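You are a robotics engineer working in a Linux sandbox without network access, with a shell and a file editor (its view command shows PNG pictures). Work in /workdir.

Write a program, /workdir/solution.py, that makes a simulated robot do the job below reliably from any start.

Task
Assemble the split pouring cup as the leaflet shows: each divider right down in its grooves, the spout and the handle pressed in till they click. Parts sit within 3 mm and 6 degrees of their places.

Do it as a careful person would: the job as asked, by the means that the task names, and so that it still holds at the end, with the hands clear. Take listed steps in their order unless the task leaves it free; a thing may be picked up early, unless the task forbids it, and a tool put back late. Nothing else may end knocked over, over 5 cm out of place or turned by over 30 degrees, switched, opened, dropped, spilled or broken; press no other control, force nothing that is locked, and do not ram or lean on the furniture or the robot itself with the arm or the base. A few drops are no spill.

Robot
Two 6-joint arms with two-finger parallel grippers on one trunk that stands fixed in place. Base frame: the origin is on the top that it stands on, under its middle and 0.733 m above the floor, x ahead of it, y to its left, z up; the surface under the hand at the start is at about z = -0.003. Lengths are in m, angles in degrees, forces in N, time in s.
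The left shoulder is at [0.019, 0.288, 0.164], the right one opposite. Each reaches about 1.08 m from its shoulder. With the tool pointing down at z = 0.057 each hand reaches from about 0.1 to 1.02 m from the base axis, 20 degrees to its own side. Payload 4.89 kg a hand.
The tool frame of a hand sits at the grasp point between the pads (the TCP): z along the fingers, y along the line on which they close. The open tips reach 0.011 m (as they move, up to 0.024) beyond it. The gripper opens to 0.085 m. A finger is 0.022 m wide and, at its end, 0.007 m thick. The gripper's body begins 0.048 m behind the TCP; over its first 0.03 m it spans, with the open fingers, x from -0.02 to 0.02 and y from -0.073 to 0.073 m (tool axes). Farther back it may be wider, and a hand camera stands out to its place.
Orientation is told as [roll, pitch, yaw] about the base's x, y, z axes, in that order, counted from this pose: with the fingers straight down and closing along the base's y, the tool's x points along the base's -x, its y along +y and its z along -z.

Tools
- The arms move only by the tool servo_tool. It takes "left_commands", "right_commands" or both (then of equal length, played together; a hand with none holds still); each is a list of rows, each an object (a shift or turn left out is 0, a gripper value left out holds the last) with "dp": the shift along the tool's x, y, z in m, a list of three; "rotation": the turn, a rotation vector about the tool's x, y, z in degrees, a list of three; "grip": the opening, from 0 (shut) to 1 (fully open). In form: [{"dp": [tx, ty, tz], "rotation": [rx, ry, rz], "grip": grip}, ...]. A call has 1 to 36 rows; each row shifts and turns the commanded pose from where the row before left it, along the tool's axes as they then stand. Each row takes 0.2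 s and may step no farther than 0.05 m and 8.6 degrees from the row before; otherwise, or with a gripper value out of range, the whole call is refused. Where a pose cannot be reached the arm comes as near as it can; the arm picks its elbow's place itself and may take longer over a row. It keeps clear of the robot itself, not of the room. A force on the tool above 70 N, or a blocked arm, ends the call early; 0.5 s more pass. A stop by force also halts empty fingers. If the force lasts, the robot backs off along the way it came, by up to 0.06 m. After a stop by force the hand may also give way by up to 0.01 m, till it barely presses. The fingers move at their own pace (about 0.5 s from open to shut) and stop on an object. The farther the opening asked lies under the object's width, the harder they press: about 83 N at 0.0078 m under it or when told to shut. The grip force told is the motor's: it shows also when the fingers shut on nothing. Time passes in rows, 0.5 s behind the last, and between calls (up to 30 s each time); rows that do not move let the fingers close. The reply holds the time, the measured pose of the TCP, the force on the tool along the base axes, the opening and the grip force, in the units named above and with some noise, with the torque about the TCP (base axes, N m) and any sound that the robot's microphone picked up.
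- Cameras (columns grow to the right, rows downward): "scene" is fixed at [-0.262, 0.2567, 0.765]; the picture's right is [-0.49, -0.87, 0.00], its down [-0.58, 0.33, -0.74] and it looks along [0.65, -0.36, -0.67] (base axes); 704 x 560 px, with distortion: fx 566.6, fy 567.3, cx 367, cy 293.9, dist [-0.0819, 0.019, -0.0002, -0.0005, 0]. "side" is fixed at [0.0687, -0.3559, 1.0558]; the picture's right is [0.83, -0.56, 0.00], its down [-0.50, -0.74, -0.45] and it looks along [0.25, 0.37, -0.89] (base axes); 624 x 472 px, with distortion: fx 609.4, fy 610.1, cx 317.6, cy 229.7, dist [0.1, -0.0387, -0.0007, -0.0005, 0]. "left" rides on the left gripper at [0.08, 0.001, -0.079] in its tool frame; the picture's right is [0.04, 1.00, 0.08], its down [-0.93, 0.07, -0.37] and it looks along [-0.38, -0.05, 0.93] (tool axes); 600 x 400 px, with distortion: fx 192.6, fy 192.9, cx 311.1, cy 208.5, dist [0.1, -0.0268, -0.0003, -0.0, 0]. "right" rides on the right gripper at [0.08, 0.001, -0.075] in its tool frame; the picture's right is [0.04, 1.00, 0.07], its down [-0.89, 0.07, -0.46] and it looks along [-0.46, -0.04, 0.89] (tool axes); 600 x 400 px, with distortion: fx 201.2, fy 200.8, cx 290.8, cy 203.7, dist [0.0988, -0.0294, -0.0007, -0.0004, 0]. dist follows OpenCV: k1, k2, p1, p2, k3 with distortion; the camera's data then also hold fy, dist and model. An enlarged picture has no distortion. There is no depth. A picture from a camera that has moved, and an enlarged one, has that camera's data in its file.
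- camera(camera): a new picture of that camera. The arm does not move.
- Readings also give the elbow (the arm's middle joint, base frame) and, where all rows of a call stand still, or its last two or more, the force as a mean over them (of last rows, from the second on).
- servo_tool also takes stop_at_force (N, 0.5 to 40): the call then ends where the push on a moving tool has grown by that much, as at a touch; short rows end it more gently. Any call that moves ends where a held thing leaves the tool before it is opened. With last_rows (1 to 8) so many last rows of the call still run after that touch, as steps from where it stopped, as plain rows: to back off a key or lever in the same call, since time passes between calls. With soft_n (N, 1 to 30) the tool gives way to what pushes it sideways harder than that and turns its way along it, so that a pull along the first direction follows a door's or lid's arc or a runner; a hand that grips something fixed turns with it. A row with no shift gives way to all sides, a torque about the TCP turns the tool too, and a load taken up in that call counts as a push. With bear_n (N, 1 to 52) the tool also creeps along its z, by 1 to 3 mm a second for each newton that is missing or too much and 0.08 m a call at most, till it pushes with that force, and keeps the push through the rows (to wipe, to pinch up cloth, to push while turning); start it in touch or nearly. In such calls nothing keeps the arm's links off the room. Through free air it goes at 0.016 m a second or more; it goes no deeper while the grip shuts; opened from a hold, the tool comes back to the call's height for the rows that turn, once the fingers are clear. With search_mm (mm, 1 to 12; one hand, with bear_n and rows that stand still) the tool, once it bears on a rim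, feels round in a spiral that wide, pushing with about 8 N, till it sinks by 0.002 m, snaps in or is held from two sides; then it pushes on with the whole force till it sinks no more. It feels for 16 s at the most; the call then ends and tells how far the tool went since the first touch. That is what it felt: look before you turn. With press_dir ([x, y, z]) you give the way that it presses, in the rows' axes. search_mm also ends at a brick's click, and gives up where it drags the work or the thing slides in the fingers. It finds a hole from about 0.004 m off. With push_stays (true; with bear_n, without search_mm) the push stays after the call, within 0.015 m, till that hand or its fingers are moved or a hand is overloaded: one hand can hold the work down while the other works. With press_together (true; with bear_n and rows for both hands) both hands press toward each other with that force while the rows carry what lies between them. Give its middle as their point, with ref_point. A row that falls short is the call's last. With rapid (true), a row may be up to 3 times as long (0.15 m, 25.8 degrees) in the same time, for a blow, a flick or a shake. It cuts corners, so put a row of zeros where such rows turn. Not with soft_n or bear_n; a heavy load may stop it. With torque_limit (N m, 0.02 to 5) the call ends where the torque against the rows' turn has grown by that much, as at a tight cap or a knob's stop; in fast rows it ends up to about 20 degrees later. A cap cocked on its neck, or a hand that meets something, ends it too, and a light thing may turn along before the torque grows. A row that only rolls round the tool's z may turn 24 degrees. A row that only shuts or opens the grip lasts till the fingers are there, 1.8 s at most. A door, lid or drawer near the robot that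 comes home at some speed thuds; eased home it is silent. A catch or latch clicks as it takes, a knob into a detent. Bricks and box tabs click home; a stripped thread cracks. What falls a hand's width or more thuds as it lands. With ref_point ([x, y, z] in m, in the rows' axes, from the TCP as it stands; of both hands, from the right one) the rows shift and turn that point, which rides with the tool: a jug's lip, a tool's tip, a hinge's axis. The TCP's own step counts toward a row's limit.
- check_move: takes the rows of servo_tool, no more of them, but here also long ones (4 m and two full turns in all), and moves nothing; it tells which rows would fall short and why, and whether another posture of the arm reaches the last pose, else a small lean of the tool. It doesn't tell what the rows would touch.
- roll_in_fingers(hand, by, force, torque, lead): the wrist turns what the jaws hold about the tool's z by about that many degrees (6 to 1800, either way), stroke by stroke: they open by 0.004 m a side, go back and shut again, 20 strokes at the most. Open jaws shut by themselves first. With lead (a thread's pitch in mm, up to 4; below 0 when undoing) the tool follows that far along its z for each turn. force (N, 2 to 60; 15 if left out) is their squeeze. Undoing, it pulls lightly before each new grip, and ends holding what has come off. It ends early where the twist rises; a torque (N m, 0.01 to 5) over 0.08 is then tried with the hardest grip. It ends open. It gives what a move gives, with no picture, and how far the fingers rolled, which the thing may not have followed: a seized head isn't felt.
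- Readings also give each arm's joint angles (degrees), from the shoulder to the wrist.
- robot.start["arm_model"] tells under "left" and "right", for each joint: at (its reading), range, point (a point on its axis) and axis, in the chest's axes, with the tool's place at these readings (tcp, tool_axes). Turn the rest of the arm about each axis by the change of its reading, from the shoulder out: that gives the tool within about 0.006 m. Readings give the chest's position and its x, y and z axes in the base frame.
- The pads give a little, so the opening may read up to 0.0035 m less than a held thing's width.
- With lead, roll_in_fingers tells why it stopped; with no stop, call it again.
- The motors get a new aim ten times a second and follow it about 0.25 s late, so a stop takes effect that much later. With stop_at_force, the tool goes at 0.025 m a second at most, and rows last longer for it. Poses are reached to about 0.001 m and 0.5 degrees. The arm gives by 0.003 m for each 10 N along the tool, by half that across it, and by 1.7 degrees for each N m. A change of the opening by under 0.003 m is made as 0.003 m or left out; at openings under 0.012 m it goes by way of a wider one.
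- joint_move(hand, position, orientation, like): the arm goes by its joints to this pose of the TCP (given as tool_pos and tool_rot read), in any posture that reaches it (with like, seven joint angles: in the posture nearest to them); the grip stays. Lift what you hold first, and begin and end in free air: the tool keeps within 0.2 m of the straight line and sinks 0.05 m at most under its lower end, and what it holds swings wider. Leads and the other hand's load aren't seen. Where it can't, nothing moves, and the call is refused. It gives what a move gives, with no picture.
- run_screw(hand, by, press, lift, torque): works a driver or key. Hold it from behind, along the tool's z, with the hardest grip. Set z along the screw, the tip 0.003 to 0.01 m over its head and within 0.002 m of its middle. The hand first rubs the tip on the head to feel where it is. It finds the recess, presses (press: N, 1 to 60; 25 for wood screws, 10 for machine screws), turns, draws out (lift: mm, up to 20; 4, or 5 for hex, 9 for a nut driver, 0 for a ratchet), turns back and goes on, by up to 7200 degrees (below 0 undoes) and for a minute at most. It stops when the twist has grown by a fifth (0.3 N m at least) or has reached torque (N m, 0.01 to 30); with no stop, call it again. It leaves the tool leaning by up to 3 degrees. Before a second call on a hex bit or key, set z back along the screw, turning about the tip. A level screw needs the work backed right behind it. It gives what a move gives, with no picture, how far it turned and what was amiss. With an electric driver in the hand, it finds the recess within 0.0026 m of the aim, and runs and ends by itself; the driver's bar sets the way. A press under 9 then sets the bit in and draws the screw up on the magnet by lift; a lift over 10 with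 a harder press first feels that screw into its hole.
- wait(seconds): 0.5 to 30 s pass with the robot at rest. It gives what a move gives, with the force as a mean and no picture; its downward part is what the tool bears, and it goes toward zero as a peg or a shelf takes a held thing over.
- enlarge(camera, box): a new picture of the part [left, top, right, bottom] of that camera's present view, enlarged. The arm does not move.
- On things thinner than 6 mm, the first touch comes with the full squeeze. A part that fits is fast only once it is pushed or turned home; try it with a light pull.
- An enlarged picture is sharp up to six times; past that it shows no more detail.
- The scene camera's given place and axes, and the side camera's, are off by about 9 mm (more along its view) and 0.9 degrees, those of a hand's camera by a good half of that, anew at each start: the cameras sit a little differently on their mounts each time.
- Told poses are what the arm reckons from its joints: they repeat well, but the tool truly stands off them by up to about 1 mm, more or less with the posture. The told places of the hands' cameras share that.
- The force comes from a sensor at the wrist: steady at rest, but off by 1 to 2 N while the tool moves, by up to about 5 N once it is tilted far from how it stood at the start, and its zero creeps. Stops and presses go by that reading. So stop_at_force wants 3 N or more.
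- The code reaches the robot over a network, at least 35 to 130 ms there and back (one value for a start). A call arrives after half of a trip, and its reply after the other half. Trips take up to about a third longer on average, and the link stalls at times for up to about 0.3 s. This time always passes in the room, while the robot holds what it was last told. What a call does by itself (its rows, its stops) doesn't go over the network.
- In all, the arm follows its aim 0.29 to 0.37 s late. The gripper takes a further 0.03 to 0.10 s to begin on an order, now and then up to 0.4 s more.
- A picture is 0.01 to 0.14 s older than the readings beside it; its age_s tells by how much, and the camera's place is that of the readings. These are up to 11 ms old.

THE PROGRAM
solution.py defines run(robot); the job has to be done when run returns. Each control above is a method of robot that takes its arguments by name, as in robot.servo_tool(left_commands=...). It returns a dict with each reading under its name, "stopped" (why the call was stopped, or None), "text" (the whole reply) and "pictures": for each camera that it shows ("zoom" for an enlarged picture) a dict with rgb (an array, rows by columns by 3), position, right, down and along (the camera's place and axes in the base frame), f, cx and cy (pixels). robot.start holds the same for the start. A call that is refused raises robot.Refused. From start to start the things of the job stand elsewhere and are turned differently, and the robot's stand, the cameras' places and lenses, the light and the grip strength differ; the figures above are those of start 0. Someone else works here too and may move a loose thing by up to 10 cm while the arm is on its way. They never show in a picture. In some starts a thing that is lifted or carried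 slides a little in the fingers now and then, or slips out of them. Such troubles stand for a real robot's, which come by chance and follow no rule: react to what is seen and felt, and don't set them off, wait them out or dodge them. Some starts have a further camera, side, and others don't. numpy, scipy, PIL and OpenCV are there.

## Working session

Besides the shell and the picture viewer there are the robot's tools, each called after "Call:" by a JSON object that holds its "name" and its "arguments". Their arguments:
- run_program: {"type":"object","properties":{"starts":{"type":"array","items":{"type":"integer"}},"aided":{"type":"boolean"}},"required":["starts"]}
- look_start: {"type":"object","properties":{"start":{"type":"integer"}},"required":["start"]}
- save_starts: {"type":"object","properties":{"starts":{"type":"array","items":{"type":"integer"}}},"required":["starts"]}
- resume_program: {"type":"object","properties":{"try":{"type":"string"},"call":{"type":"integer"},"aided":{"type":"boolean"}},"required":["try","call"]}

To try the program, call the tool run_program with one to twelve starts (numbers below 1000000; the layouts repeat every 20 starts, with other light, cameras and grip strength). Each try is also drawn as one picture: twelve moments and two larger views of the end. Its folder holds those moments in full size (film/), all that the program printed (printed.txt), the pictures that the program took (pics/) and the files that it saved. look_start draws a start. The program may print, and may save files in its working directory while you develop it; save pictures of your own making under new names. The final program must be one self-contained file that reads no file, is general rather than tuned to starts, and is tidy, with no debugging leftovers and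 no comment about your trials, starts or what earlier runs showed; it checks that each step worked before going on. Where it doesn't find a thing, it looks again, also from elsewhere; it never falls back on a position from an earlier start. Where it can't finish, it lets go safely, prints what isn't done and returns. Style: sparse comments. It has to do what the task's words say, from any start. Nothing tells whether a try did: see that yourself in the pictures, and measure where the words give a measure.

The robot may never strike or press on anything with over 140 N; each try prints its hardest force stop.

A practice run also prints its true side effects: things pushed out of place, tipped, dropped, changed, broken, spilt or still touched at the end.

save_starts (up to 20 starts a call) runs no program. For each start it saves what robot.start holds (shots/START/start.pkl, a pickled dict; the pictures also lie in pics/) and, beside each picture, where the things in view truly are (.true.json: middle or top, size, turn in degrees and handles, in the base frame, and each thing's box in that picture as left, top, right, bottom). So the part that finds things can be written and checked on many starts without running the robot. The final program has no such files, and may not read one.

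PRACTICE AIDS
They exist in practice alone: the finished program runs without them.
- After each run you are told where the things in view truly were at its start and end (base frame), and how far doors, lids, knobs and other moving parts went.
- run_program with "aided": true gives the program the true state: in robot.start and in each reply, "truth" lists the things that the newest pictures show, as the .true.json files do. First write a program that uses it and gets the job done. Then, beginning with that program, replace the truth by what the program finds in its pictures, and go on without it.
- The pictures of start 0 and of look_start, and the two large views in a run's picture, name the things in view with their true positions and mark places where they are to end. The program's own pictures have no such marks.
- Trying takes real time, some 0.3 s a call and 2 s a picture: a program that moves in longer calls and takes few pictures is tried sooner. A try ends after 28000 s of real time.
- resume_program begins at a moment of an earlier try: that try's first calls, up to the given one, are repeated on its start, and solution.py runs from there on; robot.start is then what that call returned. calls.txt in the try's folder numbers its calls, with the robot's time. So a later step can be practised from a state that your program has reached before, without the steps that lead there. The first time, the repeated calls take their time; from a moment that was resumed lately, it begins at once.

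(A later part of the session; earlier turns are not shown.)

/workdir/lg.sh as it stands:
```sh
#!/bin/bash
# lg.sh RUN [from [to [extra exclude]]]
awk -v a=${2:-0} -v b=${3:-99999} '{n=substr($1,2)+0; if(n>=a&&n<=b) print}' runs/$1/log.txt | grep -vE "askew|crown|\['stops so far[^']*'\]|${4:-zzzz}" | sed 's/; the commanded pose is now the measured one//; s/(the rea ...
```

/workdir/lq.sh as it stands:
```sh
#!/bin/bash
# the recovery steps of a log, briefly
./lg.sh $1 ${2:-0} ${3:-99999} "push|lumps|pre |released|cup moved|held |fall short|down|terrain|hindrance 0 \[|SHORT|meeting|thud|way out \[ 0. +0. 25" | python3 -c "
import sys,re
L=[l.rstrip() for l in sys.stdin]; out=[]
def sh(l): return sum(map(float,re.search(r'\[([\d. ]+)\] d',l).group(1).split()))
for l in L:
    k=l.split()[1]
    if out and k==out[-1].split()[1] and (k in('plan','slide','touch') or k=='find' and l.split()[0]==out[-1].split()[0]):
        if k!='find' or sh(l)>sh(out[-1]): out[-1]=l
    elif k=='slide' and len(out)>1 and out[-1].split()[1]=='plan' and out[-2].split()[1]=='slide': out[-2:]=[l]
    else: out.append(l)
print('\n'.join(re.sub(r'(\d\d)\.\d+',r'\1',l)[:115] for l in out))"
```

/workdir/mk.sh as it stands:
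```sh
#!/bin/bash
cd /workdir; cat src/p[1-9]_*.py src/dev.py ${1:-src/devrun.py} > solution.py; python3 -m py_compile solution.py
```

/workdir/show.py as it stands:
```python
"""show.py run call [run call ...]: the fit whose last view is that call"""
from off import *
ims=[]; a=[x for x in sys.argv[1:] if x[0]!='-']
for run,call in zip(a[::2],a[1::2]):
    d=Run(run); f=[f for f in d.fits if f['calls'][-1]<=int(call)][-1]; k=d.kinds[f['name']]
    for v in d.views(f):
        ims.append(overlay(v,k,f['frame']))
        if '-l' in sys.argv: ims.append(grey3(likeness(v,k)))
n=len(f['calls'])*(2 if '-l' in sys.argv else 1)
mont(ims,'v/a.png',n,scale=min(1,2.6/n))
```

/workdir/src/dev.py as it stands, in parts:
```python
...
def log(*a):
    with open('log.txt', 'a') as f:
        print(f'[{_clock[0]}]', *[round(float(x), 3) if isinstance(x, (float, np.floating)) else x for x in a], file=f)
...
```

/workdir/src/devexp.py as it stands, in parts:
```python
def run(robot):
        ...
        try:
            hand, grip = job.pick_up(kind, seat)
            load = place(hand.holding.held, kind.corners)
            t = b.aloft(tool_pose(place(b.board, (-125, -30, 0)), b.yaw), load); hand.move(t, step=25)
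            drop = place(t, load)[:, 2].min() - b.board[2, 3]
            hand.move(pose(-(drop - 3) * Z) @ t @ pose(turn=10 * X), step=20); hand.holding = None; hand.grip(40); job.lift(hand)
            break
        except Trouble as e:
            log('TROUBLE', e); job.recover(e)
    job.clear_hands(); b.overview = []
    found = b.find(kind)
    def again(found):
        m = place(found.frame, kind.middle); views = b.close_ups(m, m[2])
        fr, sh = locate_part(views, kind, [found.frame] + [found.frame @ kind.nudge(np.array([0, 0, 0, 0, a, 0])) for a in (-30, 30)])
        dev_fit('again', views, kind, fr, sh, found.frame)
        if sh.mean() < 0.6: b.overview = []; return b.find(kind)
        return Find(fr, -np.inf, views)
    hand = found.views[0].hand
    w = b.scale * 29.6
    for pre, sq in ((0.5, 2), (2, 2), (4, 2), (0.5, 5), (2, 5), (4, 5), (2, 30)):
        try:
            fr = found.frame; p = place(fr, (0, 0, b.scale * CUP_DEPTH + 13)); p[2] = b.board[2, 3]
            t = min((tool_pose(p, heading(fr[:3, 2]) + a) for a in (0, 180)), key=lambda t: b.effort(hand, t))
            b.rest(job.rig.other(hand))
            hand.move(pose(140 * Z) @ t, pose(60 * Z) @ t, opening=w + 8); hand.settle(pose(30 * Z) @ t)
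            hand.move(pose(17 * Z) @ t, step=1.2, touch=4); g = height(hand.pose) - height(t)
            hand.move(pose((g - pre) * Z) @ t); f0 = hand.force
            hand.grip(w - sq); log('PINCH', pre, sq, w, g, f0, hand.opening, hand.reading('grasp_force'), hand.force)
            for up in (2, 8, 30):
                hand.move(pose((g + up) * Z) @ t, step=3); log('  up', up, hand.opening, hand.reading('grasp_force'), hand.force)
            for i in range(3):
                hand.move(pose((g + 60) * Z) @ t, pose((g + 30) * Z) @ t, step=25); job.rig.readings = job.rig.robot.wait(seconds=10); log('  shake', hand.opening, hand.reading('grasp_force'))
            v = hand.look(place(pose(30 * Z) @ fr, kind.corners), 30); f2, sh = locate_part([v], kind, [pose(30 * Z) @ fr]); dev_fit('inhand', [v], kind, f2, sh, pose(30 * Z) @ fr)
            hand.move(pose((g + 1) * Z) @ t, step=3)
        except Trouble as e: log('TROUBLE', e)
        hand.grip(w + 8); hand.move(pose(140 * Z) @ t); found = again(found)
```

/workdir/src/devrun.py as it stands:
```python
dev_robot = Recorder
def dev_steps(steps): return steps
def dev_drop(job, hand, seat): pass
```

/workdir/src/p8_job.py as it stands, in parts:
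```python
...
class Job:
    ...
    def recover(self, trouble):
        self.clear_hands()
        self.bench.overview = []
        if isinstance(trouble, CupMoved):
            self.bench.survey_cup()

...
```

```bash
cd /workdir && ./lq.sh 016_start9 50 | uniq -f1 | grep -v " up 8\| up 2"; echo; ./lq.sh 016_start15 50
```

```text
[52] gripped right 2.3 2.4 [-0.9 1.1 0.9] 83
[76] find wide right [0.8 1. ] d [-109. -36 1.7] r [ 7.8 124 123]
[76] slide 7.48 [-69 -6.88 6.87] 8
[76] plan 183 right False 72 hindrance 0.0 [ 38. -11. 36] [ 0. -1. 0.] (10, ([-0.23, 0.33, 0. ]))
[77] touch 43 right (0.0, ([0., 0., 0.])) (6.869554948691189, array([0., 0., 0.]))
[81] touched True -3.607
[83] dragged False [ 2.6 -0.2 13]
[100] find wide right [0.9 1. ] d [-178 -31 1.4] r [ 0.5 127 127. ]
[100] plan 183 right False 72 hindrance 0.0 [ 38. -11. 36] [ 0. -1. 0.] (10, ([-0.1 , 0.02, 0. ]))
[107] gripped right 71 72 [ 0. -0.2 0.4] 39
[134] find wide right [0.87 1. ] d [-104. -13 12] r [-18 121 122]
[142] PINCH 0.5 2 29 23 [-0.9 -1.1 2.7] 29 7.3 [ 1.6 -0.4 2.8]
[145] up 30 29 6.9 [-0.6 -0.7 -0.6]
[147] shake 29 7.3
[149] shake 29 7.1
[151] shake 29 6.9
[152] inhand wide right [1.] d [ 1.1 -1.5 -0.4] r [-1.4 -1.3 -0.1]
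[160] again wide right [0.91 1. ] d [ 0.9 0.1 -0.6] r [ 0.2 -1. 0.2]
[168] PINCH 2 2 29 23 [-3.1 -1.3 6.6] 29 7.3 [-2.5 -1.9 8.8]
[171] up 30 29 7.5 [ 0.1 -0.7 -0.5]
[173] shake 29 7.7
[175] shake 29 7.2
[177] shake 29 7.3
[178] inhand wide right [1.] d [-0.2 -1.5 0.4] r [-1.2 -0.1 -0.2]
[186] again wide right [0.85 1. ] d [-0.6 -0.1 0.3] r [-0. 0.1 -0.1]
[193] PINCH 4 2 29 24 [-1.3 -1.1 7.4] 29 7.8 [-2.9 -2.6 11. ]
[196] up 30 29 8.3 [-0.2 -0.7 -0.2]
[198] shake 29 8.7
[200] shake 29 8.8
[202] shake 29 8.2
[203] inhand wide right [1.] d [-0.3 -0.1 -0. ] r [-1.3 0.4 0.2]
[211] again wide right [0.81 1. ] d [ 0.2 -0.1 -0.5] r [0. 0.6 0. ]
[219] PINCH 0.5 5 29 23 [-0.1 -1.1 0.8] 29 40 [ 1. -1.1 3.7]
[222] up 30 29 40 [-0.1 -0.8 -0.7]
[224] shake 29 39
[226] shake 29 38
[229] inhand wide right [1.] d [ 1. -0.9 -0.7] r [-0.1 -1.2 -0.5]
[237] again wide right [0.87 1. ] d [ 0.4 0. -0.3] r [ 0.1 -1. 0.1]
[244] PINCH 2 5 29 23 [-1.9 1.2 4.3] 29 39 [-2. 1.1 5.7]
[247] up 30 29 38 [ 0.5 -0.6 -0.5]
[249] shake 29 38
[254] inhand wide right [1.] d [ 0.2 -0.4 -0.4] r [-0.6 0.3 -0.5]
[262] again wide right [0.98 1. ] d [ 0.1 -0.2 -0.6] r [-0.4 0.5 0. ]
[270] PINCH 4 5 29 23 [-1.7 -2.6 8.3] 29 37 [ 1.3 0.9 10]
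[273] up 30 29 37 [ 0. -0.5 -1. ]
[275] shake 29 37
[280] inhand wide right [1.] d [ 0.8 0.1 -0.8] r [ 0. -0.5 -0.2]
[288] again wide right [0.98 1. ] d [ 0.8 0.2 -0.2] r [ 0.1 -0.4 0.1]
[296] PINCH 2 30 29 22 [ 1.5 -1.6 5.3] 29 89 [-0.3 -1.1 8.7]
[299] up 30 29 89 [ 0.3 -0.7 -0.6]
[301] shake 29 89
[305] shake 28 89
[306] inhand wide right [1.] d [ 1. -0.5 -0.8] r [ 0.2 -0.1 -6.2]
[314] again wide right [0.91 1. ] d [ 1.5 0.2 -0.7] r [-0.1 1.2 0.3]

[50] find wide left [0.78 0.94] d [ 0.1 -233 50] r [ 0. -2.3 179]
[56] gripped left 2.4 2.448 [-0.5 0.3 0.7] 25
[81] find wide right [0. 0.2] d [ 59 -473. 129] r [ -7.4 135 95. ]
[87] find wide left [1. 0.99] d [-125 12 1.7] r [ 0.4 126 127]
[87] slide 6.0 [-58 1.29 0.19] 7
[87] plan 194 right False 73 hindrance 0.0 [ 38 -11. 36] [ 0. -1. 0.] (-13, ([0.39, 0.15, 0. ]))
[89] touch 48 left (-30, ([ 0., 15., -0.])) (-29, array([-0., 15., 0.]))
[93] touched True -0.225
[95] dragged False [ 3.5 0.3 15]
[116] find wide left [0.6 0.51] d [ -0.2 -225 10] r [24 -1.9 1.4]
[116] slide 12 [60. 0. 0.] 7
[116] touch 80 right (60, ([0., 0., 0.])) (60, array([0., 0., 0.]))
[120] touched True 12
[122] dragged True [1.1 1.6 3.5]
[139] find wide right [0. 0.23] d [ 54 -474 184] r [ 37 -84 -44]
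[144] find wide right [0.44 0.5 ] d [ -0.6 -229 13] r [ -0. -178 -19]
[144] plan 231 right False 2.448 hindrance 0.0 [-34 0. 19] [0.64 0. 0.77] (-9.05635621899745, ([13, 39, -0. ]))
[153] gripped right 0.0 2.448 [-2.9 1.5 2.8] 25
[153] TROUBLE the grip missed
[175] find wide right [0. 0.57] d [ 56 -498 183] r [ 4.9 99 -148]
[181] find wide left [0.83 0.43] d [ 8.3 -225 10. ] r [25 -0.2 0.1]
[181] slide 9.262 [60. 0. 0.] 7
[181] touch 80 right (90, ([ 0., 15., -0.])) (90, array([ 0., 15., -0.]))
[185] touched True 5.547
[187] dragged False [ 0.8 -0.6 -0.5]
[204] find wide right [0. 0.52] d [ 50 -520 248] r [ 7.6 105 -143]
[210] find wide left [0.8 0.9] d [ -4.1 -239 -13] r [ -0.6 -27 -177]
[210] slide 718 [ 56 -20 0. ] 11
```

```bash
cd /workdir && grep -h "TROUBLE stopped" runs/016_start*/log.txt | cut -c1-120; python3 - <<'E'
s=open('src/devexp.py').read()
s=s.replace("""            log('TROUBLE', e); job.recover(e)
""","""            log('TROUBLE', e); job.recover(e); break
""").replace("for i in range(3):","for i in range(2):").replace("((0.5, 2), (2, 2), (4, 2), (0.5, 5), (2, 5), (4, 5), (2, 30))","((0.5, 2.5), (2, 2.5), (0.5, 4), (2, 4), (4, 4), (2, 30))")
open('src/devexp.py','w').write(s)
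E
sed -i 's/ | grep -v "TROUBLE stopped"//' lg.sh; sed -i 's/|thud|/|thud|>> .*stopped|/' lq.sh; ./mk.sh src/devexp.py
```

```text
[60] TROUBLE stopped in row 5 (left hand): the held thing left the tool; the commanded pose is now the measured one
[55] TROUBLE stopped in row 11 (right hand): the held thing left the tool; the commanded pose is now the measured one
```

Call:
{"name": "run_program", "arguments": {"starts": [9,15]}}

```text
start 9: the program ran to its end; ended at 431 s after 218 calls; force stops 1, the hardest at 140 N; side effects: none; picture: runs/017_start9/film.png
truly, at the start (base frame, m): wide divider middle [0.436, -0.218, 0.058], turned -79.0 degrees; medium divider middle [0.365, 0.164, 0.058], turned -79.0 degrees; medium divider middle [0.449, -0.284, 0.058], turned -79.0 degrees; narrow divider middle [0.424, -0.153, 0.058], turned -79.0 degrees; narrow divider middle [0.352, 0.229, 0.058], turned -79.0 degrees; cup spout middle [0.328, -0.207, 0.046], turned -119.0 degrees; cup handle middle [0.24, 0.187, 0.05], turned -154.0 degrees; split cup leaflet middle [0.629, 0.028, 0.127], turned -80.0 degrees; split pouring cup middle [0.394, 0.007, 0.047], turned -169.0 degrees; split cup work board middle [0.366, 0.001, 0.033], turned -79.0 degrees
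truly, at the end (base frame, m): wide divider middle [0.263, 0.016, 0.011], turned -71.0 degrees; medium divider middle [0.365, 0.164, 0.058], turned -79.0 degrees; medium divider middle [0.449, -0.284, 0.058], turned -79.0 degrees; narrow divider middle [0.424, -0.153, 0.058], turned -79.0 degrees; narrow divider middle [0.353, 0.229, 0.058], turned -79.0 degrees; cup spout middle [0.328, -0.207, 0.046], turned -119.0 degrees; cup handle middle [0.241, 0.187, 0.05], turned -154.0 degrees; split pouring cup middle [0.394, 0.007, 0.047], turned -169.0 degrees; split cup work board middle [0.367, 0.001, 0.033], turned -79.0 degrees; split cup leaflet middle [0.629, 0.028, 0.127], turned -80.0 degrees

start 15: the program ran to its end; ended at 343 s after 195 calls; force stops 0; side effects: none; picture: runs/017_start15/film.png
truly, at the start (base frame, m): wide divider middle [0.25, -0.151, 0.056], turned -104.0 degrees; medium divider middle [0.343, 0.235, 0.056], turned -104.0 degrees; medium divider middle [0.235, -0.216, 0.056], turned -104.0 degrees; narrow divider middle [0.266, -0.085, 0.056], turned -104.0 degrees; narrow divider middle [0.359, 0.301, 0.056], turned -104.0 degrees; cup spout middle [0.154, -0.095, 0.044], turned -144.0 degrees; cup handle middle [0.237, 0.308, 0.048], turned -179.0 degrees; split cup leaflet middle [0.53, 0.022, 0.123], turned -104.0 degrees; split pouring cup middle [0.305, 0.076, 0.045], turned 166.0 degrees
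truly, at the end (base frame, m): wide divider middle [0.183, 0.081, 0.017], turned 160.0 degrees; medium divider middle [0.343, 0.235, 0.056], turned -104.0 degrees; medium divider middle [0.235, -0.216, 0.056], turned -104.0 degrees; narrow divider middle [0.266, -0.085, 0.056], turned -104.0 degrees; narrow divider middle [0.359, 0.301, 0.056], turned -104.0 degrees; cup spout middle [0.154, -0.095, 0.044], turned -144.0 degrees; cup handle middle [0.237, 0.308, 0.048], turned -179.0 degrees; split pouring cup middle [0.305, 0.076, 0.045], turned 166.0 degrees; split cup work board middle [0.277, 0.083, 0.03], turned -104.0 degrees; split cup leaflet middle [0.53, 0.022, 0.123], turned -104.0 degrees
```

```bash
cd /workdir && ./lg.sh 017_start9 50 9999 "lumps|released| up 8| up 2|pre |terrain|shake" | cut -c1-170; echo; ./lg.sh 017_start15 50 9999 "lumps|released| up 8| up 2|pre |terrain|shake|touch"
```

```text
[51] gripped right 2.3 2.403 [-0.2 0.3 1.2] 82.9
[51] way out [ 0. 0. 25.]
[78] find wide right [0.11 0.13] d [-128.6 -22.4 20. ] r [ -6. 0.5 -16.2]
[78] find wide right [0.74 1. ] d [-124.8 -13.7 2.1] r [ -0.1 -127.2 -126.6]
[86] PINCH 0.5 2.5 29.635 23.435 [ 0.1 -0.4 0.8] 27.1 0.7 [-1.4 -0.9 8.5]
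[89] up 30 27.1 0.0 [ 0.1 -0.3 -0.4]
[94] inhand wide right [1.] d [ -2.2 -30.6 0.1] r [-0.8 0.8 -0.3]
[102] again wide right [0.75 1. ] d [-2.5 -0.3 -0.1] r [-0.3 0.5 0. ]
[110] PINCH 2 2.5 29.635 23.535 [0.3 1. 5.8] 29.7 21.0 [-1. -0.4 7.7]
[113] up 30 29.7 20.5 [ 0.4 -0.5 -0.5]
[116] >> 197.1 ['stopped in row 1 (right hand): the held thing left the tool']
[116] TROUBLE stopped in row 1 (right hand): the held thing left the tool
[123] again wide right [0.74 1. ] d [-3.7 0.1 -2.6] r [ 0.1 -3.2 0.1]
[130] PINCH 0.5 4 29.635 23.535 [ 0.6 -2.3 2.5] 25.7 0.9 [-1.8 -0.6 9.7]
[133] up 30 25.1 0.1 [-0.1 -0.3 -0.5]
[138] inhand wide right [1.] d [ -1.2 -30.3 -0.5] r [-0.7 -0. -0.5]
[146] again wide right [0.74 0.99] d [-0.7 -0.1 0. ] r [-0.1 0.2 -0.2]
[154] PINCH 2 4 29.635 26.035 [ 0. -1. 4.9] 24.4 0.9 [-0.9 -0.1 8.2]
[157] up 30 24.4 0.1 [ 0.1 -0.5 -0.4]
[162] inhand wide right [0.3] d [ 14.3 -32.6 31.5] r [ -50.7 -101. 68. ]
[170] again wide right [0.99 1. ] d [14.8 0.1 51.5] r [ 0.4 0.3 -0.1]
[178] PINCH 4 4 29.635 23.435 [-1.9 -3.1 10.7] 29.7 34.5 [-0.3 -1.2 13.3]
[181] up 30 29.7 33.4 [ 0. -0.8 -0.4]
[186] inhand wide right [1.] d [ -0.4 -30.1 -3.2] r [-1.1 -0.1 -0.1]
[187] >> 358.8 ['stopped in row 1 (right hand): the held thing left the tool']
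[187] TROUBLE stopped in row 1 (right hand): the held thing left the tool
[195] again wide left [1. 0.96] d [-0.1 -0.3 -3.3] r [-0.6 -0.1 -0.2]
[201] >> 384.7 ['stopped in row 2 (right hand): the force on the tool passed its limit at 140 N ']
[201] PINCH 2 30 29.635 23.535 [-0.5 -1.7 6.1] 0.0 71.3 [ 0.1 -0.9 0.4]
[204] up 30 0.0 71.2 [ 0.2 -0.6 -0.3]
[209] inhand wide right [1.] d [ -1.3 -29.9 0.8] r [-0.5 -1.2 -0.1]
[218] again wide left [1. 0.75] d [-4. 0.2 1. ] r [ 0.4 -1.3 0.5]

[50] find wide left [0.78 0.82] d [ -0.4 -233.2 50.9] r [ 1.5 0.2 -0.1]
[50] plan 105.689 left True 2.446 hindrance 0 [ 0. 0. 76.08] [ 0. 0. -1.] (-13.597893016915208, ([1.5 , 0.24, 0. ]))
[56] gripped left 2.4 2.446 [-0.4 -0.3 0.9] 25.4
[56] way out [ 0. 0. 25.]
[83] find wide right [0. 0.2] d [ 65.6 -493.4 199.1] r [96.3 23.7 14. ]
[83] find wide right [0. 0.2] d [ 59.5 -500.4 215.8] r [114.3 25.7 4.8]
[89] find wide left [0.26 0.07] d [-123.9 9.1 9.1] r [29.6 0.1 -2.5]
[89] find wide left [1. 1.] d [-122.8 -13.7 1.7] r [-89.9 2.4 -1.8]
[95] PINCH 0.5 2.5 30.164 23.111 [-0.7 -0.4 1.5] 30.4 16.8 [-1.7 1.6 8.3]
[98] up 30 30.4 17.2 [-0.3 -0.2 -0.2]
[101] >> 161.1 ['stopped in row 1 (left hand): the held thing left the tool']
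[101] TROUBLE stopped in row 1 (left hand): the held thing left the tool
[108] again wide left [1. 1.] d [-3.5 0.3 -2.9] r [ 0.4 -4. -0.2]
[113] PINCH 2 2.5 30.164 23.111 [1.8 2.4 6.5] 30.4 16.7 [-2.9 3.4 12.9]
[116] up 30 30.4 17.4 [-0.3 0. 0.5]
[119] >> 198.4 ['stopped in row 1 (left hand): the held thing left the tool']
[119] TROUBLE stopped in row 1 (left hand): the held thing left the tool
[126] again wide left [0.97 0.96] d [ 4. -0.4 -1.8] r [-0.2 5.8 0.2]
[131] PINCH 0.5 4 30.164 23.011 [-0.3 0.3 1.4] 24.4 3.5 [-1.7 1.6 12. ]
[133] >> 219.4 ['stopped in row 3 (left hand): the held thing left the tool']
[133] TROUBLE stopped in row 3 (left hand): the held thing left the tool
[140] again wide left [0.95 0.95] d [ 1. 0. -0.7] r [-0.1 -0.7 0. ]
[145] PINCH 2 4 30.164 23.111 [-1.8 4.3 7.1] 30.4 17.8 [-3.6 3.2 14.7]
[148] up 30 30.4 17.0 [-0.4 0. 0. ]
[149] >> 245.1 ['stopped in row 5 (left hand): the held thing left the tool']
[149] TROUBLE stopped in row 5 (left hand): the held thing left the tool
[156] again wide left [0.97 0.97] d [-0.3 0.4 -4.2] r [ 0.3 0.2 -0.2]
[161] PINCH 4 4 30.164 23.011 [-1.7 -1.1 12.7] 30.4 16.3 [-1.4 2.4 14.2]
[164] up 30 30.4 18.0 [-0.5 0.2 0.4]
[167] >> 283.2 ['stopped in row 1 (left hand): the held thing left the tool']
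[167] TROUBLE stopped in row 1 (left hand): the held thing left the tool
[174] again wide left [1. 1.] d [ 2.5 -10.2 -0.5] r [ -0.6 2.8 -12.1]
[179] PINCH 2 30 30.164 23.011 [-1.4 1. 8.1] 29.9 31.0 [-3.2 2.2 11. ]
[182] up 30 29.9 30.8 [-0.2 -0.1 0.2]
[187] inhand wide left [0.98] d [-0.6 0.6 0.6] r [ 0.1 0.2 -0.6]
[195] again wide left [1. 1.] d [-0.3 0.2 -0. ] r [ 0.1 -0. 0. ]
```

```bash
cd /workdir && python3 show.py -l 015_start15 917 015_start15 975 016_start15 116; grep -h lumps runs/016_start15/log.txt | cut -c1-200
```

```text
[38] lumps wide divider [(68014, 71, -400, 68), (21676, 0, -231, 55), (6016, 0, -301, 5), (861, 65, 0, 11), (825, -66, 1, 13)]
[75] lumps wide divider [(60872, 64, -404, 67), (43670, -123, 8, 11), (3896, -1, -235, 22), (485, 65, 1, 13), (138, 118, 134, 0)]
[106] lumps wide divider [(2992, 25, -428, 61), (1728, -3, -236, 23), (594, 133, -308, 81), (230, -65, 1, 17), (173, 64, 0, 16)]
[133] lumps wide divider [(73468, 73, -399, 67), (5971, 1, -234, 20), (929, -66, 2, 14), (865, 65, 1, 12), (453, -22, 165, 6)]
[169] lumps wide divider [(71089, 74, -398, 68), (4527, 2, -234, 21), (726, -66, 1, 13), (635, 65, 0, 12), (500, -22, 165, 4)]
[198] lumps wide divider [(66615, 68, -403, 67), (4316, 1, -234, 22), (754, -66, 2, 13), (673, 65, 1, 12), (520, -11, 164, 3)]
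```

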